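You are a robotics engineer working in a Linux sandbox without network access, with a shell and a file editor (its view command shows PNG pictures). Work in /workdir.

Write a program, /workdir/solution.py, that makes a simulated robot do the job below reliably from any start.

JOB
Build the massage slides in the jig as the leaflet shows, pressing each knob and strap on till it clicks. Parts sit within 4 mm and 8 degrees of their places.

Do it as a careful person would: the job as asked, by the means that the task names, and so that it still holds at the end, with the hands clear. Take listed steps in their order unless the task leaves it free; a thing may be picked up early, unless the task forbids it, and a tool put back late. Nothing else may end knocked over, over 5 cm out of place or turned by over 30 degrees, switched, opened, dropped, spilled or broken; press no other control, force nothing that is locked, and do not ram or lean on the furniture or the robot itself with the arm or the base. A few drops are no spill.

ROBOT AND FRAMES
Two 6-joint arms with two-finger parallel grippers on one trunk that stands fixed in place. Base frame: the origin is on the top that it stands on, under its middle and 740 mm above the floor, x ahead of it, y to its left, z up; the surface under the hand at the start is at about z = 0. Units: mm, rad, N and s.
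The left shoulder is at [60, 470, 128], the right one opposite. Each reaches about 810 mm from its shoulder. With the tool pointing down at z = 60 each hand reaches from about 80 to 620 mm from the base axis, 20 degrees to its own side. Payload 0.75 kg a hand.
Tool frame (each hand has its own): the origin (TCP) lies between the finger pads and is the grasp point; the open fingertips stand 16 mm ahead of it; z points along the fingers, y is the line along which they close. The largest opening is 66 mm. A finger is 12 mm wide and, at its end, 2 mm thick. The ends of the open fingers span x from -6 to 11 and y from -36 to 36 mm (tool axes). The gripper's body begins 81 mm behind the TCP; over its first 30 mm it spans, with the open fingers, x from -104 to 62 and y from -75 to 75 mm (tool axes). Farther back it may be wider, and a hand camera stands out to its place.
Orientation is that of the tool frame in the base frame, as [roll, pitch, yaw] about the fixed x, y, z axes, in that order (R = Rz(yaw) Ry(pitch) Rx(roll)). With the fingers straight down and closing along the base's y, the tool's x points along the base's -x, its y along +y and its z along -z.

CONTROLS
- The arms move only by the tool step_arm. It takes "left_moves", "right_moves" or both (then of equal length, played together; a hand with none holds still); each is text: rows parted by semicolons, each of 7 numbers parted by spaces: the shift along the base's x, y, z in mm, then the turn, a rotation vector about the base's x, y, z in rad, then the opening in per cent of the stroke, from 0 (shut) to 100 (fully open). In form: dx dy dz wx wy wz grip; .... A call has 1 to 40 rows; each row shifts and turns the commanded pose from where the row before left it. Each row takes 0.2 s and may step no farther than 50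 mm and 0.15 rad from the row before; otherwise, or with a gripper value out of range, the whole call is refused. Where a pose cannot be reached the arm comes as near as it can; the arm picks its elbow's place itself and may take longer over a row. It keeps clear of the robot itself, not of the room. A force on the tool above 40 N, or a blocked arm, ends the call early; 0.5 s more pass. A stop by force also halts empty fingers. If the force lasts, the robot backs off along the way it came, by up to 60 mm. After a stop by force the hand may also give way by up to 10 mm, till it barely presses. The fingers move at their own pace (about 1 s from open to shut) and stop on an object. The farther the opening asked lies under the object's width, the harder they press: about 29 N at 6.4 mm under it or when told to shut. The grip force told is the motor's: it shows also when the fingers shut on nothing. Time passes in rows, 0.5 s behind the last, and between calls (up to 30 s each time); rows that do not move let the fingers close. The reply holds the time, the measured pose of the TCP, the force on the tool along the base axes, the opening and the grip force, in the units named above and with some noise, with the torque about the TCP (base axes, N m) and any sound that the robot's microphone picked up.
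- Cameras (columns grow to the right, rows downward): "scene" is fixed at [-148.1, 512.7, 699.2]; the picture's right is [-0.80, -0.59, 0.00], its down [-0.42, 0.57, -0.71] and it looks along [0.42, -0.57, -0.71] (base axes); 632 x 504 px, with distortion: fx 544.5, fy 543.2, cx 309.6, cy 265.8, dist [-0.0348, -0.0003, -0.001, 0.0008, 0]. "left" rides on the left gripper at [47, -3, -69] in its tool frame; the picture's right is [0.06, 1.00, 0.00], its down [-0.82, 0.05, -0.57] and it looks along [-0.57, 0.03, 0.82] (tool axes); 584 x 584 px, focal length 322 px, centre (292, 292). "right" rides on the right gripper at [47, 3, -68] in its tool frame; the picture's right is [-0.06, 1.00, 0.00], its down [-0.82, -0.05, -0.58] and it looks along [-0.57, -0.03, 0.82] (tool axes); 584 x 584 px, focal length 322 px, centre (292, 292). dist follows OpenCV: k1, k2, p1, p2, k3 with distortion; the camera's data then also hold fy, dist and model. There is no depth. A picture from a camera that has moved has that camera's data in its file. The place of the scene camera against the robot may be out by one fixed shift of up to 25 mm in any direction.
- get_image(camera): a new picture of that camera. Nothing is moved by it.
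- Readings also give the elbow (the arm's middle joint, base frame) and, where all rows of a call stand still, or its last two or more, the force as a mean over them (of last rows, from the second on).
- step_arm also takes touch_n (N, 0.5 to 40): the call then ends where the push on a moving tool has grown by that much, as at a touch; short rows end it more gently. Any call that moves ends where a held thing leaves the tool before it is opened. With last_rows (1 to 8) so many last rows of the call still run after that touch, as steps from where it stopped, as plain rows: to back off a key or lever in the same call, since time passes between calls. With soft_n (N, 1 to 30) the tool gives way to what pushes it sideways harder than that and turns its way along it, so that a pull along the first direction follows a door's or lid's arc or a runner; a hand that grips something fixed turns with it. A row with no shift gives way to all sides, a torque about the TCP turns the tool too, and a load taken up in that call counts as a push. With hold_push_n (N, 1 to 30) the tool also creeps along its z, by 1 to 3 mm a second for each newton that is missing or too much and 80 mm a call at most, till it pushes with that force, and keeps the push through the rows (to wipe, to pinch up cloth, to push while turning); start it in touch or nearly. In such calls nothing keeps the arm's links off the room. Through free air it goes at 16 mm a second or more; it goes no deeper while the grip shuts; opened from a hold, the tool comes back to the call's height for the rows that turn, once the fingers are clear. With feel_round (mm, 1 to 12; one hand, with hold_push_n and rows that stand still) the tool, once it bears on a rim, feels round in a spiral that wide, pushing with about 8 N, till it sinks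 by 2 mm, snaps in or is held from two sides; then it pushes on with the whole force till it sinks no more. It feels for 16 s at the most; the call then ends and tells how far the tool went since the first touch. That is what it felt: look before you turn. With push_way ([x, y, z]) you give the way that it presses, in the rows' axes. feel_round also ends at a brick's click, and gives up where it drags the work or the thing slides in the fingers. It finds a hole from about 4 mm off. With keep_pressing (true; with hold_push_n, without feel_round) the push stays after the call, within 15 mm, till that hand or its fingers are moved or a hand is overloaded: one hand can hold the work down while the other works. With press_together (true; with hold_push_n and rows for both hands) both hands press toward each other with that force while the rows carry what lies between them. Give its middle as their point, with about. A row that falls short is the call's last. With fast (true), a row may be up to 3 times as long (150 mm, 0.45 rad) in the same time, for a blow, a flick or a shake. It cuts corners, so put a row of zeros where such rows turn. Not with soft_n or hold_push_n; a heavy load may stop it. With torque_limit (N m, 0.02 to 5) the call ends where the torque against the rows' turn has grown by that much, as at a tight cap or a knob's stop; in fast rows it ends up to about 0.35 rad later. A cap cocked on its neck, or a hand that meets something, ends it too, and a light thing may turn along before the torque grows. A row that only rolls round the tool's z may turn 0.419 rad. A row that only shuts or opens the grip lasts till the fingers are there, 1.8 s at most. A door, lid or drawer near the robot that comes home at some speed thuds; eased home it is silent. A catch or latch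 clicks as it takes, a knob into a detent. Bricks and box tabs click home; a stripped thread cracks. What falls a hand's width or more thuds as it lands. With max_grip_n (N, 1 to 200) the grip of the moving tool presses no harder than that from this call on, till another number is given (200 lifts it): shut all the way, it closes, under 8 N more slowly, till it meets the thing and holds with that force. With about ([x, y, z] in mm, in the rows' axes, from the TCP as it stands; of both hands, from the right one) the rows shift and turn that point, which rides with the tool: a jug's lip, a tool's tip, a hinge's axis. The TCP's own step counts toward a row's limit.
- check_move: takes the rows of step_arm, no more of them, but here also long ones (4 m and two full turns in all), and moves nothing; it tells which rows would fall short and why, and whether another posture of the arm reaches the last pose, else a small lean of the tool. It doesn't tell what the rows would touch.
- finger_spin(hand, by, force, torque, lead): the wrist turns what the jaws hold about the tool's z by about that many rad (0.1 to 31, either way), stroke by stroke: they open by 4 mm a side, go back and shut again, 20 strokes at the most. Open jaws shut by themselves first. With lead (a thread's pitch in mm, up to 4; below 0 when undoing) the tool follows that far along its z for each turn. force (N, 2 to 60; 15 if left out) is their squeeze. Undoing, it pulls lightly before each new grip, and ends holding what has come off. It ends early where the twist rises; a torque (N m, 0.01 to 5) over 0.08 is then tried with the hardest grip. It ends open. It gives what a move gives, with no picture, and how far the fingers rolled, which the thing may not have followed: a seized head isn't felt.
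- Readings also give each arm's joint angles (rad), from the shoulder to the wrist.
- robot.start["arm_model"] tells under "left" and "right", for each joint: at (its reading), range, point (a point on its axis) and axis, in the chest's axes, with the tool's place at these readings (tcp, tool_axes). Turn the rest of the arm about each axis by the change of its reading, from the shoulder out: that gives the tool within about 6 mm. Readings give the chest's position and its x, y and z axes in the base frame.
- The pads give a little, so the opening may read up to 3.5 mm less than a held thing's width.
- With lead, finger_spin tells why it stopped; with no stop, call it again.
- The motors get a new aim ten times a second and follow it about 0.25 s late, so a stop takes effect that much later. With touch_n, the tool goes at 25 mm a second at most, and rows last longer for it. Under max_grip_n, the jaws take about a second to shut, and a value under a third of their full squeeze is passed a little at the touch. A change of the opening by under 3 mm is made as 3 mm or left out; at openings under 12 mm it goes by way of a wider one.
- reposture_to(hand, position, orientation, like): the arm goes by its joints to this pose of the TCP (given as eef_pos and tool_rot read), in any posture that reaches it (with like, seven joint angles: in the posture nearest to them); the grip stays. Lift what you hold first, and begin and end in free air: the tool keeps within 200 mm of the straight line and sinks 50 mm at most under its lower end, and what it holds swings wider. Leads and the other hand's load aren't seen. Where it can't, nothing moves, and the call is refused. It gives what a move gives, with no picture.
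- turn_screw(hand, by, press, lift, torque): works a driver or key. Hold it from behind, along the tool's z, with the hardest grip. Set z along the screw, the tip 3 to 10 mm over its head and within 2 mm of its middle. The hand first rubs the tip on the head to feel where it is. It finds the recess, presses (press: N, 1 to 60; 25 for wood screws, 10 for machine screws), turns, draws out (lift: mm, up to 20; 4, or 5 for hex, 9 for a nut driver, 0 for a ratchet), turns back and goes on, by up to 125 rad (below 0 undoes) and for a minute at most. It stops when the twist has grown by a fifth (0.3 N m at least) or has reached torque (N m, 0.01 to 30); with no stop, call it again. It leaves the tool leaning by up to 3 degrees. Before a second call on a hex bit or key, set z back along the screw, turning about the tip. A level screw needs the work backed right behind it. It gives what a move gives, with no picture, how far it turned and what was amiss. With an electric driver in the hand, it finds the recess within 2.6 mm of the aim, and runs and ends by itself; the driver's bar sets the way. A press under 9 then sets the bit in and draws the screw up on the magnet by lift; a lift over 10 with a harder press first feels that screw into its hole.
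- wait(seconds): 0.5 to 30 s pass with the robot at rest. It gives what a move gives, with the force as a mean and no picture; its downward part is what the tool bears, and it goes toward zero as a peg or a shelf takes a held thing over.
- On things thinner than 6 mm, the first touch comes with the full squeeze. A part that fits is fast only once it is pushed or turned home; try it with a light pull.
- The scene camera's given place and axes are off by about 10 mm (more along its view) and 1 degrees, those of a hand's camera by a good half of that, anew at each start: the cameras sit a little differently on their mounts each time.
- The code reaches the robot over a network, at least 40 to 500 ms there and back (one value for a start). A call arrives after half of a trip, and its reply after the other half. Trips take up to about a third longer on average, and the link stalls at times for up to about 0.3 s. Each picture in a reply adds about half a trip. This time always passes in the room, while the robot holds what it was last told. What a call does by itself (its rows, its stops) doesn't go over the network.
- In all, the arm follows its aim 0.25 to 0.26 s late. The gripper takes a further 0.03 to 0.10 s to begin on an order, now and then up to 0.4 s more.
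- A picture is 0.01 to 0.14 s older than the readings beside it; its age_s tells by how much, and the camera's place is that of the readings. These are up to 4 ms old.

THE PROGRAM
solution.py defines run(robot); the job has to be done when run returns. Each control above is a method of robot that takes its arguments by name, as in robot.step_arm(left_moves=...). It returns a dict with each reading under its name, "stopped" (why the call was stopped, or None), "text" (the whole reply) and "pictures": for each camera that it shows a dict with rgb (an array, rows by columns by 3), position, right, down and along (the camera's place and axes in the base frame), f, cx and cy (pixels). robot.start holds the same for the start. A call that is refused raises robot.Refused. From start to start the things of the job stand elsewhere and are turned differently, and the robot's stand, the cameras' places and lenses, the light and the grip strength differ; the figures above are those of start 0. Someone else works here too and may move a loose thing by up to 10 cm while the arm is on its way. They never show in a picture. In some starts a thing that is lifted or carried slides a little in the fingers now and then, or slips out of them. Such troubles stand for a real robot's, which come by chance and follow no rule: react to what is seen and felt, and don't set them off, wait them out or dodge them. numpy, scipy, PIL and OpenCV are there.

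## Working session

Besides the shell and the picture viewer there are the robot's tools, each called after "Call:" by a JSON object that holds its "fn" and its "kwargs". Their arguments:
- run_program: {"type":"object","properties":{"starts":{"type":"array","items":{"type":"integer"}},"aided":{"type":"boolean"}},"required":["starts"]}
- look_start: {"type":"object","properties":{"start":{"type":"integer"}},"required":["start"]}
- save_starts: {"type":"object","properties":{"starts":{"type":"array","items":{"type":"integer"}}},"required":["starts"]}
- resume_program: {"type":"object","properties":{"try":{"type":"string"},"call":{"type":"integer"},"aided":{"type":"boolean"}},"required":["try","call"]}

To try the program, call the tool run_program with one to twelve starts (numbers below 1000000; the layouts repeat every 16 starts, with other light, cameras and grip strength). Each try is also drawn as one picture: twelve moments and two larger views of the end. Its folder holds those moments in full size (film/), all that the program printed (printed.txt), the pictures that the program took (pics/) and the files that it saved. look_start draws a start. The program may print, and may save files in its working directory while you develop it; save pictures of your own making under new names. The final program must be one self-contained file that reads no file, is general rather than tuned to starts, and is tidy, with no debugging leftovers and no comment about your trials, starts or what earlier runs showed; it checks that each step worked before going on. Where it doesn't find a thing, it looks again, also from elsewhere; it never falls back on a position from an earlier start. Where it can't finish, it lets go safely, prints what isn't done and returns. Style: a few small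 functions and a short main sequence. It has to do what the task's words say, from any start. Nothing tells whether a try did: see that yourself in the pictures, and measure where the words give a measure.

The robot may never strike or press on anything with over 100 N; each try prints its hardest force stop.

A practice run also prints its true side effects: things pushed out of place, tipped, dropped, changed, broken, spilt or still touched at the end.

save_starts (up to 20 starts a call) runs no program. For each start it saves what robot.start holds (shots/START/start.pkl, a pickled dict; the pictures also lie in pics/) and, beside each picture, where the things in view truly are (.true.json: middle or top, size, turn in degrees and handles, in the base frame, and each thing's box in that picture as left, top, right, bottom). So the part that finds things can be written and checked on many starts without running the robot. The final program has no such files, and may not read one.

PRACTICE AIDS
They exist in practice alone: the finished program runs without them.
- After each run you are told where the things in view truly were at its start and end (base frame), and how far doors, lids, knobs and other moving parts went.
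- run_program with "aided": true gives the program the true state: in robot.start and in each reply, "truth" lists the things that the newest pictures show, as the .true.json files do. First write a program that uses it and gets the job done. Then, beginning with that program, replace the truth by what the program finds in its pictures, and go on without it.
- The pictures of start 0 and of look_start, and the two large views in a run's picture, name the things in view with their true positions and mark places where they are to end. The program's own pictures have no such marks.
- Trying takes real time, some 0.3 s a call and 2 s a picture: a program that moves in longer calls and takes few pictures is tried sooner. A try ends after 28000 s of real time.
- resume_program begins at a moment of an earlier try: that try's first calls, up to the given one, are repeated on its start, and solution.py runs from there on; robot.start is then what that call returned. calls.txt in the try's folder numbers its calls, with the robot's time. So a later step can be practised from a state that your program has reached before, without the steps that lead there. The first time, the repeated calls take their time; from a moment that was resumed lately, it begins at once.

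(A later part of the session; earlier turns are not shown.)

```bash
cd /workdir; cat src/arm.py src/kinds.py src/calib.py
```

```text
# ---------------------------------------------------------------- the arms

FULL_OPENING = 66.0
JOINT_LOW = np.array([-1.58, 0.25, 0.3, -2.9, 0.3, -2.93])      # the waist is counted outward, away from the trunk
JOINT_HIGH = np.array([2.9, 3.0, 2.8, 2.9, 2.1, 2.93])
JOINT_STIFFNESS = 1000 * np.array([150.0, 350, 450, 60, 80, 60])


class Trouble(Exception):
    """A step did not work."""


def persist(action, *arguments):
    """Try an action with one argument after the other, until it goes without trouble."""
    for argument in arguments[:-1]:
        with suppress(Trouble):
            return action(argument)
    return action(arguments[-1])


def pose_in(reply, side):
    roll, pitch, yaw = reply[side + '_tool_rot']
    return frame(reply[side + '_eef_pos'], rot(Z, yaw) @ rot(Y, pitch) @ rot(X, roll))


def camera_in(pic):
    u, _, v = np.linalg.svd(np.array([pic['right'], pic['down'], pic['along']]).T)
    return frame(pic['position'], u @ v)


def finger_points(opening, s):
    """Corners of one finger in the tool frame: its tip first, then points along its long edges."""
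    p = np.array([(8.1, 0, 16), (-1.7, 0, 16), (8.1, 1.5, 16), (-15.9, 3.9, -24), (14, 15.1, -14),
                  (-24, 6, -47), (19, 5.5, -40), (20, 29, -44), (-24, 60, -47), (17, 45, -30)], float)
    return (p + [0, opening / 2, 0]) * [1, s, 1]


def finger_marks(opening):
    edges = []
    for s in (-1, 1):
        near, far, outer, far_base, outer_base = finger_points(opening, s)[:5]
        a, b = np.array([far_base, far, outer]), np.array([far, near, outer + 0.6 * (outer_base - outer)])
        edges.append(along_segments(*(b, a)[::s], 1.0))
    return lambda shot, T: [(*joined(edges), DARK, False)]


class Arm:
    """One arm. Poses given to it and taken from it are true ones: the errors of its readings are allowed for."""

    def __init__(self, robot, side):
        self.robot, self.side = robot, side
        self.errors = np.zeros(12)      # six joint offsets, then a shift and turn of the tool
        self.shoulder_way = 0.0         # the direction in which the shoulder last turned
        self.sightings, self.white, self.grip, self.heard = [], np.ones(3), FULL_OPENING, ''
        self.read(robot.start)
        self.take_aim()
        self.mount = self.stated_mount = inv(pose_in(robot.start, side)) @ camera_in(robot.start['pictures'][side])

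    def read(self, reply):
        self.reply = reply
        self.q = inverse(self.side, pose_in(reply, self.side))
        self.opening = reply[self.side + '_grip_width']
        self.force = np.array(reply[self.side + '_contact_force'])

    def take_aim(self):
        """Make the pose that was last read the commanded one, which is not known at the start and after a stop."""
        self.aim, self.sag = self.q.copy(), np.zeros(6)
        position, orientation, like = (self.reply[self.side + key] for key in ('_eef_pos', '_tool_rot', '_joint angles'))
        try:
            self.read(self.robot.reposture_to(hand=self.side, position=position, orientation=orientation, like=like))
            self.adrift = False
        except self.robot.Refused:
            self.adrift = True

    @property
    def clicked(self):
        return self.heard.rfind('snap') > self.heard.rfind('pop')

    def true_pose(self, q, errors=None):
        errors = self.errors if errors is None else errors
        return forward(self.side, q + errors[:6]) @ nudge(errors[6:])

    @property
    def pose(self):
        return self.true_pose(self.q)

    def joints(self, T):
        """Joint readings that put the tool at T."""
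        return inverse(self.side, T @ inv(nudge(self.errors[6:]))) - self.errors[:6]

    def slack(self, T):
        """How far the joints stay from their limits at T; below 0 it is out of reach."""
        q = self.joints(T) * (-MIRROR[self.side], 1, 1, 1, 1, 1)
        return np.minimum(q - JOINT_LOW, JOINT_HIGH - q).min(-1)

    def resting_band(self, q):
        """Middle and half width of the range in which each joint comes to rest, counted from its aim."""
        lever = (UPPER_ARM * np.cos(q[1]) + FOREARM * np.cos(q[1] - q[2])) / 1000
        middle = np.array([0, 0.009 - 0.067 * lever, 0.002, 0, 0, 0])
        half = np.array([0.0015, 0.001 + 0.04 * lever, 0.005, 0.0015, 0.003, 0.0015])
        return middle + self.sag, half

    def send(self, aims, hold=1, **options):
        """Command a series of joint aims, by rows that keep within the robot's limits. False if it was stopped."""
        grip = 100 * self.grip / FULL_OPENING
        rows, last = [], self.aim
        for aim in aims:
            a, b = forward(self.side, last), forward(self.side, aim)
            n = int(max(norm(b[:3, 3] - a[:3, 3]) / 30, abs(aim - last).sum() / 0.14, abs(aim - last)[:3].sum() / 0.07)) + 1
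            for b in forward(self.side, np.linspace(last, aim, n + 1)[1:]):
                rows.append([*(b[:3, 3] - a[:3, 3]), *turn_of(b[:3, :3] @ a[:3, :3].T), grip])
                a = b
            last = aim
        rows += [[0] * 6 + [grip]] * hold
        self.aim = last
        for i in range(0, len(rows), 40):
            text = '; '.join(' '.join('%.6f' % v for v in row) for row in rows[i:i + 40])
            reply = self.robot.step_arm(**{self.side + '_moves': text}, **options)
            JOINTS(self, reply, aims, len(rows), options)
            self.read(reply)
            self.heard += reply['text']
            if reply['stopped'] or options or 'out of reach' in reply['text']:
                self.aim, self.adrift = self.q.copy(), True
                if not reply['stopped']:
                    self.take_aim()
                return False
        return True

    def follow(self, path, learn=True):
        """Run through joint positions, aiming past each by what gravity and friction will hold back."""
        aims, last, aim = [], self.q, self.aim
        for q in path:
            middle, half = self.resting_band(q)
            way = np.where(abs(q - last) > 0.0007, np.sign(q - last), 0)
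            aim = np.where(way != 0, q - middle + way * half, np.clip(aim, q - middle - half, q - middle + half))
            aims.append(aim)
            last, self.shoulder_way = q, way[1] or self.shoulder_way
        done = self.send(aims)
        if done and learn:
            self.sag += 0.8 * np.where(way != 0, self.q - last, 0).clip(-0.02, 0.02)
        return done

    def steer(self, T, point=(2.5, 0, 16)):
        """Joints for a small move to T. The shoulder has the most friction: rather than turn it back or by very
        little, the tool is tilted slightly about a point of its own."""
        def tilted(angle):
            about = frame(apply(T, point), rot(Z, q[0]))
            return self.joints(about @ frame(R=rot(Y, angle)) @ inv(about) @ T)

        q = self.joints(T)
        if abs(q[1] - self.q[1]) > 0.015 or (q[1] - self.q[1]) * self.shoulder_way > 0.004:
            return q
        angle = 0.01 * (self.q[1] - q[1]) / (tilted(0.01)[1] - q[1])
        return tilted(angle) if abs(angle) < 0.02 else q

    def line(self, A, B, step=20):
        """Joint positions on the straight way from A to B."""
        shift, swing = B[:3, 3] - A[:3, 3], turn_of(B[:3, :3] @ A[:3, :3].T)
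        t = np.linspace(0, 1, int(max(norm(shift) / step, norm(swing) / 0.1)) + 2)[1:, None]
        return self.joints(frame(A[:3, 3] + shift * t, turn(swing * t) @ A[:3, :3]))

    def arc(self, A, B):
        """Joint positions on an even way of the joints from A to B, with the tool kept from dipping."""
        a, b = self.joints(A), self.joints(B)
        q = np.linspace(a, b, int(max(abs(b - a).sum() / 0.13, abs(b - a)[:3].sum() / 0.06)) + 2)[1:]
        T = self.true_pose(q)
        T[:, 2, 3] = np.linspace(A[2, 3], B[2, 3], len(q) + 1)[1:]
        return np.where(self.slack(T)[:, None] > 0, self.joints(T), q)

    def run(self, path, within):
        """Follow a path through free air and settle at its end."""
        goal = self.true_pose(path[-1])
        if self.slack(goal) < -0.08:
            raise Trouble('the %s arm cannot reach its goal' % self.side)
        for _ in range(7):
            if not self.follow(path):
                raise Trouble('the %s arm was stopped' % self.side)
            if norm(gap(self.pose, goal)[:3]) <= within:
                return
            path = [self.steer(goal)]

    def move(self, T, within=4.0):
        self.run(self.line(self.pose, T), within)

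    def push(self, force):
        """Press down harder by that force, by aiming each joint as far as it will give."""
        lever = (forward(self.side, self.q + 1e-4 * np.eye(6)) - forward(self.side, self.q))[:, 2, 3] / 1e-4
        return self.send([self.aim - force * lever / JOINT_STIFFNESS], hold=2)

    def relax(self):
        """Stop pressing, and stay in place."""
        self.follow([self.q], learn=False)

        self.grip = opening
        self.send([], hold=4)

    def look(self):
        pic = self.robot.get_image(camera=self.side)['pictures'][self.side]
        return Shot(pic, self, inverse(self.side, camera_in(pic) @ inv(self.stated_mount)))

    def learn_camera(self, shots):
        """Find where the camera sits against the open fingers, and what the table's colour looks like to it."""
        pixels = np.vstack([s.raw[:200:4, ::4].reshape(-1, 3) for s in shots]).astype(float)
        level = pixels.mean(1)
        table = (np.ptp(pixels, axis=1) < 0.3 * level) & (level > 0.75 * np.percentile(level, 90))
        self.white = np.median(pixels[table], 0) / 180
        shot = shots[0]
        shot.rgb, shot.free[3:-3, 3:-3] = np.max([s.rgb for s in shots], 0), 1
        found = fit(shot, shot.tool, finger_marks(shot.opening), [10] * 3 + [0.008] * 3, (60, 45, 45, 30, 20, 10, 5, 3, 2))
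        if found.share < 0.7:
            raise Trouble('the %s camera does not show its fingers' % self.side)
        self.mount = inv(found.pose) @ shot.pose
        for shot in shots:
            shot.develop()


# A Rest holds poses in which a loose part may lie on a level, the pattern that they show, and the turns to try.
# A Grip is a tool pose in the part's frame, with the width held, the opening to come with, a cost, the axis along
# which the part is squashed by it (if any), whether the part can be put in its place by it, and the cosine of the
# largest angle by which the tool may lean in it.
# A Kind tells how many of a part there are, how it looks (solid, marks, rests; the grid to search on, the share of
# marks that must agree, how far a fit may turn it), what room it takes (bounds, balls) and how it is handled
# (symmetries, grips, the heights over its place from which to look, and the one at which it begins to go in).
Rest = namedtuple('Rest', 'poses probes yaws')
Grip = namedtuple('Grip', 'pose width opening cost squashes final steep', defaults=(None, True, 0.5))
Kind = namedtuple('Kind', 'name count solid marks rests cell least sway bounds balls symmetries grips hovers entry',
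                  defaults=(None,) * 5)


def turns(count, span=2 * np.pi):
    return np.arange(count) * span / count


def fingertips_at(point, R):
    return frame(point, R) @ frame((-2.5, 0, -16))


def sole_kind(foot):
    slots = joined([along_loop(box_loop(s * SLOT_X, SLOT_Y, SLOT_HALF), 2.5) for s in (-1, 1)])
    rings = joined([circle(x * MIRROR[foot], y, RING_RADIUS[colour]) for x, y, colour in PEGS])
    lines = joined([along_loop(sole_loop(foot), 3), rings])
    edge = along_loop(sole_loop(foot, 2.7, -1), 3)

    def marks(shot, T, rough=False):
        if rough:
            return [(*far_side(shot, T, *edge), WARM, False), (*slots, DARK, False)]
        return [(*lines, BRIGHT, True), (*slots, DARK, False)]

    probes = [('tan', sole_loop(foot, -4), 2), ('tan', sole_loop(foot, 14), -2), ('tan', slots[0] * (0.97, 1, 1), -0.5),
              ('tan', rings[0], 0.5)]
    grips = [Grip(fingertips_at((0.5 * MIRROR[foot], -42, -12 + 5 * abs(lean)), tool_down(way * np.pi / 2, lean)),
                  57.5, FULL_OPENING, 6 * abs(lean) + 0.5 * (way < 0), X) for way in (1, -1) for lean in (0, -0.25, -0.5)]
    grips += [Grip(fingertips_at((0.7 * MIRROR[foot], -30, -14 + 5 * abs(lean)), tool_down(way * np.pi / 2, lean)),
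                   60, FULL_OPENING, 1 + 3 * abs(lean), X, False) for way in (1, -1) for lean in (-0.65, -0.35, 0.3, 0.55)]
    balls = [(x, y, -10, r) for x, y, r in ((0, -105, 16), (-18, -85, 13), (18, -85, 13), (0, -30, 13), (-33, 25, 13),
                                            (33, 25, 13), (-33, 75, 13), (33, 75, 13), (0, 108, 13))]
    rest = Rest([frame((0, 0, SOLE_HEIGHT))], [(t, moved(p, z=SOLE_HEIGHT), w) for t, p, w in probes], turns(72))
    solid = Solid([sole_loop(foot, 2.8, z) * (width, 1, 1) for width, z in ((0, 0), (1, 0), (1, -SOLE_HEIGHT), (0, -SOLE_HEIGHT))])
    return Kind(foot + ' sole', 1, solid, marks, [rest], 4, 0.7, 0.1, ((-46, -121, -22), (46, 121, 0)), balls,
                frame()[None], grips, (70, 14), 7)


def knob_kind(colour, count, radius, height):
    dome = np.linspace(0, np.pi / 2, 5)
    profile = [(0, 0), (radius - 0.8, 0), (radius, 0.8),
               *zip(radius * np.cos(dome) ** 1.1, height * (0.63 + 0.37 * np.sin(dome) ** 1.1))]
    solid = Solid([moved(circle(0, 0, r, 20)[0], z=z) for r, z in profile], radius / 8)
    hole, around = circle(0, 0, 2.8, 80)

    def marks(shot, T, rough=False):
        """The outline, and the hole if it shows. Seen steeply, a coloured wall mirrors the ground and hides its foot."""
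        steepness = (inv(T) @ shot.pose)[2, 3] / norm(shot.pose[:3, 3] - T[:3, 3])
        pts, tangents = solid.contour(shot, T)
        shows = (pts[:, 2] > 2) | (steepness < 0.925 or colour == 'white')
        return [(pts[shows], tangents[shows], ANY_CHANGE, False)] + [(hole, -around, DARK, False)] * int(steepness < -0.4)

    probes = [(colour, moved(circle(0, 0, 0.55 * radius)[0], z=0.8 * height), 1),
              (colour, moved(circle(0, 0, radius + 6)[0], z=0.5 * height), -1)]
    on_its_side = frame((0, 0, radius), rot(Z, turns(12)) @ rot(Y, np.pi / 2)) @ frame((0, 0, -height / 2))
    rest = Rest([frame(), frame((0, 0, height), rot(X, np.pi)), *on_its_side], probes, [0])
    grips = [Grip(fingertips_at((0, 0, 3.2 + 5 * abs(lean)), tool_down(0, lean)), 2 * radius, 2 * radius + 13,
                  25 * lean ** 2) for lean in (0, -0.2, -0.4)]
    grips += [Grip(fingertips_at((0, 0, z), tool_down(0, lean)) @ frame((0, 0, deep)), 2 * radius, 2 * radius + 13, 1,
                   final=False) for lean, z, deep in ((-0.92, 6, 0), (0.62, 5.5, 0), (np.pi / 2, 5.5, 4), (-np.pi / 2, 5.5, 4),
                                                      (np.pi - 0.92, 6, 2), (np.pi + 0.62, 6, 2), (np.pi, 8, 0))]
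    return Kind(colour + ' knob', count, solid, marks, [rest], 2, 0.55, 1e-4,
                ((-radius + 1, -radius + 1, 0), (radius - 1, radius - 1, height)), [(0, 0, height / 2, radius)],
                frame(R=rot(Z, turns(24))), grips, (28, 12), 7)


# A strap as it stands in a sole: its tabs reach down from the origin, which lies in the sole's top face.
TAB_LENGTH, STRAP_HALF, STRAP_TOP = 13.0, 25.8, 56.0
ARCH = np.array([(37.3, 0), (37.0, 12.9), (36.0, 23.0), (34.1, 31.3), (31.4, 37.8), (28.2, 43.1), (24.4, 47.0),
                 (20.3, 49.9), (15.3, 52.0), (9.1, 53.3), (0, 53.7)])
ARCH = np.vstack([ARCH, ARCH[-2::-1] * (-1, 1)])


def strap_kind():
    d = np.gradient(ARCH, axis=0)
    outward = d[:, ::-1] * (1, -1) / norm(d)[:, None]
    tab = [(36.5, z, 1, 0, thick, wide) for z, thick, wide in ((-13, 0, 0), (-13, 1.6, 19), (-11.5, 1.9, 19.35), (0, 1.9, 19.35))]
    cuts = (tab + [(*p, *n, 2.3, STRAP_HALF) for p, n in zip(ARCH, outward)]
            + [(-x, z, -1, 0, thick, wide) for x, z, _, _, thick, wide in tab[::-1]])
    solid = Solid([[(x + i * thick * nx, j * wide, z + i * thick * nz) for i, j in ((1, 1), (1, -1), (-1, -1), (-1, 1))]
                   for x, z, nx, nz, thick, wide in cuts])

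    def wall(grow, y):
        p = np.vstack([ARCH + grow * outward] + [[(s * (36.5 + grow), z)] for s in (-1, 1) for z in (-10, -4, 6)])
        return np.insert(p, 1, y, axis=1)

    def across(x, z, half):
        return np.array([(s * x, y, z) for s in (-1, 1) for y in np.linspace(-half, half, 7)])

    lying = frame((0, 22, STRAP_HALF), rot(X, np.pi / 2))
    standing, overturned = frame((0, 0, TAB_LENGTH)), frame((0, 0, STRAP_TOP), rot(X, np.pi))
    mouth = np.array([(x, 0, z) for x in (-15, 0, 15) for z in (-25, -10, 5, 20)])
    upright = ([(across(x, z, 20), 1) for x, z in ((36, -6), (36, 25), (22, 50), (7, 54))]
               + [(along_loop(box_loop(0, 0, (55, 42), z), 10)[0], -1.5) for z in (-13, 50)])
    shows = [(lying, [(wall(0, y), 1) for y in (-20, 0, 22)] + [(wall(16, y), -0.8) for y in (-26, 26)]
              + [(moved(mouth, y=y), -0.5) for y in (-26, 26)], turns(36)),
             (standing, upright, turns(18, np.pi)), (overturned, upright, turns(18, np.pi))]
    rests = [Rest([T], [('dark', apply(T, p), w) for p, w in probes], yaws) for T, probes, yaws in shows]

    grips = [Grip(fingertips_at((0, 0, 44 + 5 * abs(lean)), tool_down(0, lean)), 2 * STRAP_HALF, FULL_OPENING,
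                  12 * lean ** 2, Y) for lean in (0, -0.2, -0.4)]
    edge_on = rot(X, -np.pi / 2)
    for i, way, lean in product((1, 3, 6, 10, 14, 17, 19), (1, -1), (0, -0.35, -0.7)):
        along = np.arctan2(-d[i, 1] * way, d[i, 0] * way)
        pose = fingertips_at((ARCH[i, 0], 18, ARCH[i, 1]), edge_on @ tool_down(along, lean)) @ frame((0, 0, 7))
        grips.append(Grip(pose, 4.6, 30, 1 + 2 * abs(lean), final=False, steep=0.7))
    for (way, z), side, lean in product(((-1, 2), (1, 12)), (-1, 1), (-0.9, -0.75, 0.6, 0.75)):
        R = edge_on @ tool_down(way * np.sign(lean) * np.pi / 2, lean)
        grips.append(Grip(fingertips_at((37.1 * side, 11, z), R), 4.6, 24, 1, final=False))
    balls = [(x, y, z, 12) for x, z in ((-33, -1), (33, -1), (-23, 40), (23, 40)) for y in (-14, 14)]
    return Kind('strap', 2, solid, lambda shot, T, rough=False: [(*solid.contour(shot, T), DARK, False)], rests, 3, 0.87, 0.015,
                ((-40, -26, -TAB_LENGTH), (40, 26, STRAP_TOP)), balls, frame(R=rot(Z, turns(2))), grips, (32, 18), TAB_LENGTH)


def tray_kind(half=(104, 56), floor=4.0):
    probes = [('tray', along_loop(box_loop(0, 0, np.add(half, grow), floor), 6)[0], weight)
              for grow, weight in ((-9, 1), (9, -1))]
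    edge = along_loop(box_loop(0, 0, half, 2), 5)
    return Kind('tray', 2, slab((-half[0], -half[1], -floor), (*half, 0)),
                lambda shot, T, rough=False: [(*far_side(shot, T, *edge), DARK, False)],
                [Rest([frame((0, 0, floor))], probes, turns(36, np.pi))], 5, 0.5, 1e-4, ((-half[0], -half[1], -floor), (*half, 0)))


def slab(low, high):
    middle, half = np.add(low, high) / 2, np.subtract(high, low) / 2
    return Solid([box_loop(*middle[:2], half[:2] * k, z) for k, z in ((0, low[2]), (1, low[2]), (1, high[2]), (0, high[2]))])


SLOTS = [slab((x - SLOT_HALF[0], SLOT_Y - SLOT_HALF[1], -1), (x + SLOT_HALF[0], SLOT_Y + SLOT_HALF[1], 0))
         for x in (-SLOT_X, SLOT_X)]
ARM_FOOT = Solid([moved(circle(0, 0, r, 8)[0], z=z) for r, z in ((0, 0), (115, 0), (115, 25), (70, 30), (70, 150), (0, 150))])
SOLES = {foot: sole_kind(foot) for foot in MIRROR}
KNOBS = {'red': knob_kind('red', 6, 11.8, 16.3), 'green': knob_kind('green', 6, 9.85, 14.6),
         'white': knob_kind('white', 4, 8.15, 14.1)}
STRAP, TRAY = strap_kind(), tray_kind()
JIG = Kind('jig', 1, None, jig_marks, None, 5, 0.6, 0.02, ((-125, -135, -10), (125, 135, 7)))
LEAFLET = Kind('leaflet', 1, slab((-215, 0, -2), (215, 305, 0)), None, None, 5, 0.7, 0, ((-215, -150, -220), (215, 310, 0)))


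def refit(shot, kind, T, shift=8.0):
    """The pose of a resting part that is thought to lie about at T."""
    reach = float(np.clip(shift * shot.f / norm(shot.pose[:3, 3] - T[:3, 3]), 4, 25))
    spin, rise = 0.1, 2 + 60 * kind.sway if kind.sway > 1e-3 else 0.2
    rough = fit(shot, T, lambda s, P: kind.marks(s, P, True), (shift, shift, min(rise, 1.5), 1e-3, 1e-3, spin),
                (reach, reach, reach / 2, 4))
    return fit(shot, rough.pose, kind.marks, (shift, shift, rise, kind.sway, kind.sway, spin), (5, 4, 3, 2))


def agrees(found, kind):
    return found.share > kind.least and found.count > 25


def likelihood(found):
    """A fit's merit against others in the same place; in doubt, a part is taken to be upright."""
    return found.share + found.count / 150 + 0.25 * (found.pose[2, 2] > 0.5)


def spot(shot, kind, near, spread, level=0.0):
    """Fits of the parts of a kind that a picture shows around a place, the best first."""
    found = []
    for rest in kind.rests:
        probes = [(tone, moved(pts, z=level), weight) for tone, pts, weight in rest.probes]
        found += [max((refit(shot, kind, raised(T, level) @ pose) for pose in rest.poses), key=likelihood)
                  for score, T in search([shot], probes, near, spread, rest.yaws, kind.cell, kind.count) if score > 0.4]
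    return sorted((f for f in found if agrees(f, kind)), key=likelihood, reverse=True)


# ---------------------------------------------------------------- what the readings are out by

ERROR_SPREAD = np.array([0.03] * 6 + [1.0] * 3 + [0.008] * 3)
Sighting = namedtuple('Sighting', 'q seen weight level')


def note(shot, kind, T, level=np.nan):
    """Keep a good fit for the calibration: of the jig, or of a loose flat thing whose height `level` is known."""
    found = fit(shot, T, kind.marks, [15] * 3 + [0.06] * 3, (4, 3, 2))
    if found.share > 0.7 and found.count > 170:
        blur = 4 * inv(found.weight) + np.diag([0.5] * 3 + [0.003] * 3) ** 2
        shot.arm.sightings.append(Sighting(shot.q, inv(shot.pose) @ found.pose, blur, level))


def calibrate(arms, jig):
    """Set the arms' errors so that all sightings agree. Gives the jig's pose."""
    sets = []
    for arm in arms:
        if arm.sightings:
            q, seen, blur, level = map(np.array, zip(*arm.sightings))
            loose = np.isfinite(level)
            blur[loose] += np.diag([1e6, 1e6, 0, 0, 0, 1e3])
            sets.append((arm, q, arm.mount @ seen, np.linalg.cholesky(inv(blur)), loose, np.where(loose, level, 0)))

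    def jig_at(x):
        return frame((x[0], x[1], JIG_HEIGHT), rot(Z, x[2]))

    def misfit(x):
        out = []
        for (arm, q, seen, weight, loose, level), errors in zip(sets, x[3:].reshape(-1, 12)):
            T = arm.true_pose(q, errors) @ seen
            flat = frame(np.c_[T[:, :2, 3], level], rot(Z, yaw_of(T)))
            out += [np.einsum('ni,nij->nj', gap(T, np.where(loose[:, None, None], flat, jig_at(x))), weight).ravel(),
                    errors / ERROR_SPREAD]
        return np.concatenate(out)

    start = np.r_[jig[:2, 3], yaw_of(jig), np.ravel([s[0].errors for s in sets])]
    x = optimize.least_squares(misfit, start, loss='soft_l1', f_scale=2.0, x_scale='jac', max_nfev=25).x
    for (arm, *_), errors in zip(sets, x[3:].reshape(-1, 12)):
        arm.errors = errors
    LOG('  calibration', len(misfit(x)) // 6, abs(misfit(x)).max(), misfit(x).std())
    return jig_at(x)
```

```bash
cd /workdir; cat src/plan.py src/world.py
```

```text
# ---------------------------------------------------------------- keeping clear of things

def box(T, low, high):
    return inv(T @ frame(np.add(low, high) / 2)), np.subtract(high, low) / 2


TABLE = box(frame(), (-900, -1500, -100), (1500, 1500, 0))
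ROBOT = [box(frame(), (-55, -55, 0), (55, 55, 900))] + [
    box(frame(SHOULDER[side] * (1, 1, 0), rot(Z, a)), (-103, -43, 0), (103, 43, 140))
    for side in SHOULDER for a in np.radians([0, 45, 90, 135])]


def hand_balls(opening):
    """The hand as balls: x, y, z in the tool frame, and radius."""
    y = opening / 2
    half = [(3, y + 2, 13, 3), (3, y + 6, 0, 8), (0, y + 12, -20, 14), (0, y + 20, -50, 22), (0, 55, -100, 25),
            (40, 30, -100, 22), (-84, 12, -105, 25)]
    return np.array(half + [(x, -y, z, r) for x, y, z, r in half] +
                    [(50, 0, -80, 14), (-45, 0, -100, 25), (-60, 0, -145, 40), (0, 0, -150, 45), (0, 0, -205, 48)])


def distance(pts, boxes):
    """Signed distance from points to the nearest box."""
    nearest = np.inf
    for B, half in boxes:
        d = abs(apply(B, pts)) - half
        nearest = np.minimum(nearest, norm(np.maximum(d, 0)) + np.minimum(d.max(-1), 0))
    return nearest


def clearance(T, balls, boxes):
    return (distance(apply(T, balls[:, :3]), boxes) - balls[:, 3]).min(-1)


def route(arm, goal, balls, boxes):
    """The shortest way of the joints to a pose that keeps well clear, rising and drawing in as far as needed."""
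    def drawn_back(T):
        inward = (SHOULDER[arm.side] - T[:3, 3]) * (1, 1, 0)
        reach = norm(inward)
        return [frame(inward / reach * min(d, max(0, reach - 260)) + (0, 0, min(up, max(0, 330 - T[2, 3])))) @ T
                for d, up in ((0, 0), (0, 40), (20, 90), (80, 30), (90, 140), (180, 230))]

    def cost(path):
        T = arm.true_pose(path)
        steps = norm(np.diff(T[:, :3, 3], axis=0, prepend=here[None, :3, 3])) + 5
        tight = np.maximum(0, 22 - clearance(T, balls, boxes + ROBOT)) / 5
        return (steps * (1 + tight ** 2 + 3000 * np.maximum(0, -arm.slack(T)))).sum()

    here = arm.pose
    return min((np.vstack([arm.line(here, a), arm.arc(a, b), arm.line(b, goal)])
                for a, b in product(drawn_back(here), drawn_back(goal))), key=cost)


def viewpoints(arm, point, distances, boxes):
    """The poses that the arm can take from which its camera sees a point well, and how far each leans."""
    yaw, lean, away = np.array(list(product(np.radians(np.arange(-180, 180, 15)), np.radians(np.arange(-50, 21, 10)),
                                            distances))).T
    T = frame(point, tool_down(yaw, lean)) @ frame(-arm.mount[:3, 3] - away[:, None] * (-0.27, 0, 0.96))
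    good = (arm.slack(T) > 0.06) & (clearance(T, hand_balls(FULL_OPENING), boxes + ROBOT) > 35)
    return T[good], abs(lean[good])


# ---------------------------------------------------------------- choosing arm, grip and way

BACK = frame((0, 0, -50))
Hop = namedtuple('Hop', 'arm grip local target last cost')


def grip_costs(arm, kind, poses, boxes):
    """For each pose of a part and each grip: the cost of the best of the grip's symmetric forms, and which that is."""
    T = poses[:, None, None] @ kind.symmetries @ np.array([grip.pose for grip in kind.grips])[:, None]
    q = arm.joints(T)
    slack = np.min([arm.slack(P) for P in (T, T @ BACK, raised(T, 45))], 0)
    cost = np.where(slack > 0, 0.2 * abs(q[..., 5]) + 0.5 * abs(q[..., 3]) + 10 * np.maximum(0, 0.15 - slack), np.inf)
    for i, grip in enumerate(kind.grips):
        cost[:, i][T[:, i, :, 2, 2] > -grip.steep] = np.inf
        reached = np.isfinite(cost[:, i])
        tools = np.stack([T[:, i][reached], T[:, i][reached] @ BACK])
        room, own = (clearance(tools, hand_balls(grip.opening), b).min(0) for b in (boxes, ROBOT))
        tight = np.maximum(0, 2 - room) + np.maximum(0, 15 - own) / 2
        cost[:, i][reached] += np.where((room > -2) & (own > -12), grip.cost + tight, np.inf)
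    return cost.min(2), cost.argmin(2)


def first_hop(arms, kind, start, goal, stops, boxes, failed):
    """The first move on the cheapest way of a part from start to goal, on which it may be set down at `stops`."""
    poses = np.array([start, goal, *stops])
    cost, form = (np.hstack(x) for x in zip(*(grip_costs(arm, kind, poses, boxes) for arm in arms)))
    cost += [sum(hop.arm is arm and hop.grip is grip for hop in failed) ** 2 / 2 for arm in arms for grip in kind.grips]
    cost[2:] += np.maximum(0, 70 - clearance(poses[2:], np.array(kind.balls, float), boxes[1:] + ROBOT))[:, None] / 80
    to_go = np.where([grip.final for _ in arms for grip in kind.grips], cost[1], np.inf)
    target = np.ones(len(to_go), int)
    for _ in range(4 if len(stops) else 0):
        by_stop = cost[2:] + (cost[2:] + to_go).min(1, keepdims=True) + 5
        target = np.where(by_stop.min(0) < to_go, by_stop.argmin(0) + 2, target)
        to_go = np.minimum(to_go, by_stop.min(0))
    best = (cost[0] + to_go).argmin()
    LOG('  plan', kind.name, len(stops), 'cost', cost[0, best], to_go[best], 'grip', divmod(best, len(kind.grips)), 'to', target[best], poses[target[best]][:3, 3], np.degrees(yaw_of(poses[target[best]])))
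    if np.isfinite(cost[0, best] + to_go[best]):
        arm, grip = arms[best // len(kind.grips)], kind.grips[best % len(kind.grips)]
        here, there = kind.symmetries[form[[0, target[best]], best]]
        return Hop(arm, grip, here @ grip.pose, poses[target[best]] @ there @ inv(here), target[best] == 1,
                   cost[0, best] + to_go[best])


# ---------------------------------------------------------------- the bench

SURVEY = [(170, 690, 0), (300, 660, 0), (260, 420, 0), (400, 480, -0.2), (400, 200, -0.2), (300, 170, 0), (170, 200, 0)]
UPRIGHT_YAWS = np.radians(np.arange(-130, -49, 4))
WORK_AREA = np.array([(25, -690), (720, 560)])      # x in the base frame, y counted from the jig


class Thing:
    """Something on the table: where it was last seen, and where it was put in its place (its home), if it was."""

    def __init__(self, kind, pose):
        self.kind, self.pose, self.home = kind, pose, None

    @property
    def at(self):
        return apply(self.pose, np.mean(self.kind.bounds, 0))

    @property
    def box(self):
        return box(self.pose, *self.kind.bounds)

    @property
    def shape(self):
        return self.kind.solid, self.pose


class Bench:
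    """The two arms and all that is known about the table."""

    def __init__(self, robot):
        self.arms = [Arm(robot, side) for side in SHOULDER]
        self.jig = self.working = None
        self.things, self.shots, self.misses = [], [], []
        self.dice = np.random.default_rng(0)

    def all(self, *kinds):
        return [t for t in self.things if any(t.kind is kind for kind in kinds)]

    def obstacles(self, but=None):
        return [TABLE] + [t.box for t in self.things if t is not but]

    def backdrop(self, kind):
        """The shapes against which a part's outline does not show."""
        if kind is not STRAP:
            return []
        return ([(rim, self.jig.pose) for rim in RIMS] + [(ARM_FOOT, frame(p * (1, 1, 0))) for p in SHOULDER.values()]
                + [(slot, sole.pose) for slot, sole in product(SLOTS, self.all(*SOLES.values()))]
                + [t.shape for t in self.all(STRAP) if t.home is not None])

    def in_work_area(self, pts):
        p = pts[..., :2] - (0, self.jig.at[1])
        return ((p > WORK_AREA[0]) & (p < WORK_AREA[1])).all(-1)

    def level_at(self, point, but=None):
        """The height of whatever a small part would lie on there."""
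        under = [t.pose[2, 3] for t in self.all(JIG, TRAY, *SOLES.values())
                 if t is not but and (abs(apply(inv(t.pose), point)[:2]) < t.kind.bounds[1][:2]).all()]
        return round(max(under, default=0))

    def go(self, arm, goal, within=6.0, load=None):
        """Take one arm to a pose, with the other one out of its way. `load` is the part that it holds."""
        if self.working not in (None, arm):
            self.park(self.working)
        self.working = arm
        if arm.adrift:
            arm.take_aim()
        balls = hand_balls(max(arm.opening, arm.grip))
        if load:
            carried = np.array(load.kind.balls, float)
            carried[:, :3] = apply(inv(arm.pose) @ load.pose, carried[:, :3])
            balls = np.vstack([balls, carried])
        arm.run(route(arm, goal, balls, self.obstacles(load)), within)

    def park(self, arm):
        self.go(arm, frame((280, -MIRROR[arm.side] * 620, 320), tool_down(0)), 20)
        self.working = None

    def leave(self):
        """Set down whatever is still held, right where it is, and take the hand away."""
        arm = self.working
        if arm and arm.grip == 0:
            arm.send(arm.line(arm.pose, raised(arm.pose, 18 - arm.pose[2, 3])), touch_n=6)
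            arm.set_grip(FULL_OPENING)
        if arm:
            persist(self.park, arm, arm)

    def look_from(self, arm, T):
        arm.grip = FULL_OPENING
        with suppress(Trouble):
            self.go(arm, T, 12)
        return arm.look()

    def look_at(self, point):
        """A picture of a place, from one of the easier viewpoints."""
        choices = []
        for arm in self.arms:
            views, lean = viewpoints(arm, point, (240, 300), self.obstacles())
            cost = 3 * lean + abs(arm.joints(views)) @ (0, 0, 0, 1, 0, 0.4) + 0.6 * (arm is not self.working)
            choices += zip(cost + self.dice.random(len(cost)), [arm] * len(cost), views)
        if choices:
            return self.look_from(*min(choices, key=lambda c: c[0])[1:])

    def collect(self, kind, sights):
        """Add the parts of a kind that are new in some pictures. `sights` holds (picture, place, spread)."""
        fits = []
        for shot, near, spread in sights:
            levels = {self.level_at(near + (x, y, 0)) for x, y in product(np.linspace(-spread, spread, 9), repeat=2)}
            anywhere = kind.cell < 4 and spread < 200
            view = shot.without([t.shape for t in self.all(kind, LEAFLET)] + self.backdrop(kind))
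            for level in levels if anywhere else [0]:
                fits += [f for f in spot(view, kind, near, spread, level)
                         if not anywhere or self.level_at(Thing(kind, f.pose).at) == level]
        for found in sorted(fits, key=lambda f: -f.count * f.share ** 3):
            new = Thing(kind, found.pose)
            taken = ROBOT + [t.box for t in self.all(kind)]
            doubts = sum(k is kind and norm(place - new.at) < 15 for k, place in self.misses)
            if len(self.all(kind)) < kind.count and self.in_work_area(new.at) and distance(new.at, taken) > 5 and doubts < 2:
                self.things.append(new)
                LOG('  found', kind.name, new.at, found.share, found.count, 'truth', near_truth(new))

    def hunt(self, kinds, hints):
        """Look at the hinted places, then at ever farther ones, until no part of those kinds is missing."""
        grid = [np.array((x, y + self.jig.at[1], 0)) for x in (100, 250, 400, 550) for y in range(-600, 501, 180)]
        grid.sort(key=lambda p: norm(p - hints).min())
        for count in (4, len(grid), len(grid)):
            for point in [*hints, *hints, *grid[:count]]:
                missing = [kind for kind in kinds if len(self.all(kind)) < kind.count]
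                if not missing:
                    return
                LOG('  hunt', [k.name for k in missing], point)
                shot = self.look_at(point)
                KEEP(shot, 'hunt', missing[0], frame(point))
                for kind in missing if shot else []:
                    self.collect(kind, [(shot, point, 170)])
            self.misses = []
        raise Trouble('a %s was not found' % missing[0].name)

    def lose(self, thing):
        self.things.remove(thing)
        self.misses.append((thing.kind, thing.at))

    def survey(self, height):
        """Look over the whole table with each hand's camera, and find the jig."""
        self.park(self.arms[1])
        self.shots = []
        for arm in self.arms:
            shots = [self.look_from(arm, frame((x, -MIRROR[arm.side] * y, height), tool_down(0, lean))) for x, y, lean in SURVEY]
            arm.learn_camera(shots)
            self.shots += shots
        self.find_jig()

    def recalibrate(self):
        self.jig.pose = calibrate(self.arms, self.jig.pose)
        for shot in self.shots:
            shot.develop()

    def find_jig(self):
        fits = [f for shot in self.shots for f in spot_jig(shot, (330, 0), 520)]
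        if not fits:
            raise Trouble('the jig was not found')
        self.jig = Thing(JIG, max(fits, key=lambda f: f.count).pose)
        self.things = [self.jig]
        for found in fits:
            if norm(found.pose[:3, 3] - self.jig.at) < 150:
                note(found.shot, JIG, found.pose)
        for shot, kind in product(self.shots, SOLES.values()):
            for found in spot(shot, kind, *sight_of(shot)[1:]):
                note(shot, kind, found.pose, SOLE_HEIGHT)
        self.recalibrate()

    def find_leaflet(self):
        shots = [s for s in self.shots if np.isnan([seen.level for seen in s.arm.sightings]).any()]
        score, T = search(shots, LEAFLET_PROBES, apply(self.jig.pose, (0, 220, 0)), 170, UPRIGHT_YAWS, 5)[0]
        best = max((fit(s, T, leaflet_marks, [15, 15, 3, 0.01, 0.01, 0.06], (10, 8, 5, 3, 2)) for s in shots),
                   key=lambda f: f.count * f.share)
        self.things.append(Thing(LEAFLET, (best.pose if agrees(best, LEAFLET) else T) @ LEAFLET_FACE))

    def calibrate_on(self, arm, thing, count):
        """Look at the jig or a sole from postures that differ as much as they can."""
        views, lean = viewpoints(arm, thing.at, (240, 320, 420), self.obstacles())
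        q = arm.joints(views)
        easy = (abs(q[:, 5]) < 2.0) & (abs(q[:, 3]) < 0.7) & (views[:, 2, 3] < 330)
        views, q, lean = views[easy], q[easy], lean[easy]
        taken, picks = [s.q for s in arm.sightings] or [arm.q], []
        for _ in range(min(count, len(views))):
            picks.append((norm((q[:, None] - taken) * (2, 2, 2, 1.5, 1, 0.6)).min(1) - lean).argmax())
            taken.append(q[picks[-1]])
        for i in sorted(picks, key=lambda i: q[i, 5]):
            shot = self.look_from(arm, views[i])
            self.shots.append(shot)
            for found in spot_jig(shot, thing.at, 100) if thing is self.jig else spot(shot, thing.kind, thing.at, 140):
                note(shot, thing.kind, found.pose, np.nan if thing is self.jig else SOLE_HEIGHT)
        self.recalibrate()
        LOG('calibrated', arm.side, thing.kind.name, len(picks), len(arm.sightings), self.jig.pose[:2, 3], np.degrees(arm.errors[:6]), arm.errors[6:9], np.degrees(arm.errors[9:]))

    def take_stock(self, kinds):
        """Find the large parts anew, in the pictures so far and, if need be, in more."""
        self.things = self.all(JIG, LEAFLET)
        for kind in kinds:
            self.collect(kind, [sight_of(shot) for shot in self.shots])
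        self.hunt(kinds, apply(self.jig.pose, [(400, 0, 0), (-400, 0, 0)]))

    def get_to_know(self):
        persist(self.survey, 330, 290, 310)
        self.find_leaflet()
        self.take_stock(SOLES.values())
        for arm in self.arms[::-1]:
            self.calibrate_on(arm, self.jig, 5)
            self.calibrate_on(arm, min(self.all(*SOLES.values()), key=lambda t: norm(t.at - SHOULDER[arm.side])), 3)
        self.take_stock([*SOLES.values(), TRAY, STRAP])
        self.hunt(KNOBS.values(), np.array([t.at for t in self.all(TRAY)]))

    def free_stops(self, thing):
        """Poses in which a part could be laid down on the bare table, no farther from upright than it is now."""
        kind, boxes = thing.kind, self.obstacles(thing)[1:] + ROBOT
        spots = np.array([[(x, y + self.jig.at[1], 0)] for x in range(70, 480, 40) for y in range(-520, 441, 40)])
        poses = np.concatenate([frame(spots, rot(Z, turns(min(12, len(rest.yaws))))).reshape(-1, 4, 4) @ pose
                                for rest in kind.rests for pose in rest.poses if pose[2, 2] > thing.pose[2, 2] - 0.5])
        balls = np.array(kind.balls, float)
        poses = poses[self.in_work_area(apply(poses, balls[:, :3]) - (25, 0, 0)).all(1)]
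        poses = poses[clearance(poses, balls, boxes) > 22]
        return self.dice.permutation(poses)[:700]

    def plan(self, thing, goal, failed):
        """The next move of a part: straight to its goal where that is easy, else by way of the best stops."""
        task, boxes = (self.arms, thing.kind, thing.pose, goal), self.obstacles(thing)
        hop = first_hop(*task, [], boxes, failed)
        if not hop or hop.cost > 5:
            hop = first_hop(*task, self.free_stops(thing), boxes, failed)
        if not hop:
            raise Trouble('no way was found for a %s' % thing.kind.name)
        return hop


def sight_of(shot):
    """A picture with the place that it shows best, and how far round it."""
    return shot, shot.on_plane(shot.centre * (1, 0.65), 0), int(shot.pose[2, 3])


def spot_jig(shot, near, spread):
    score, T = search([shot], JIG_PROBES, near, spread, UPRIGHT_YAWS, JIG.cell)[0]
    found = score > 0.2 and fit(shot, raised(T, JIG_HEIGHT), jig_marks, [15] * 3 + [0.06] * 3, (10, 10, 6, 4, 3, 2))
    return [found] if found and found.share > 0.7 else []
```

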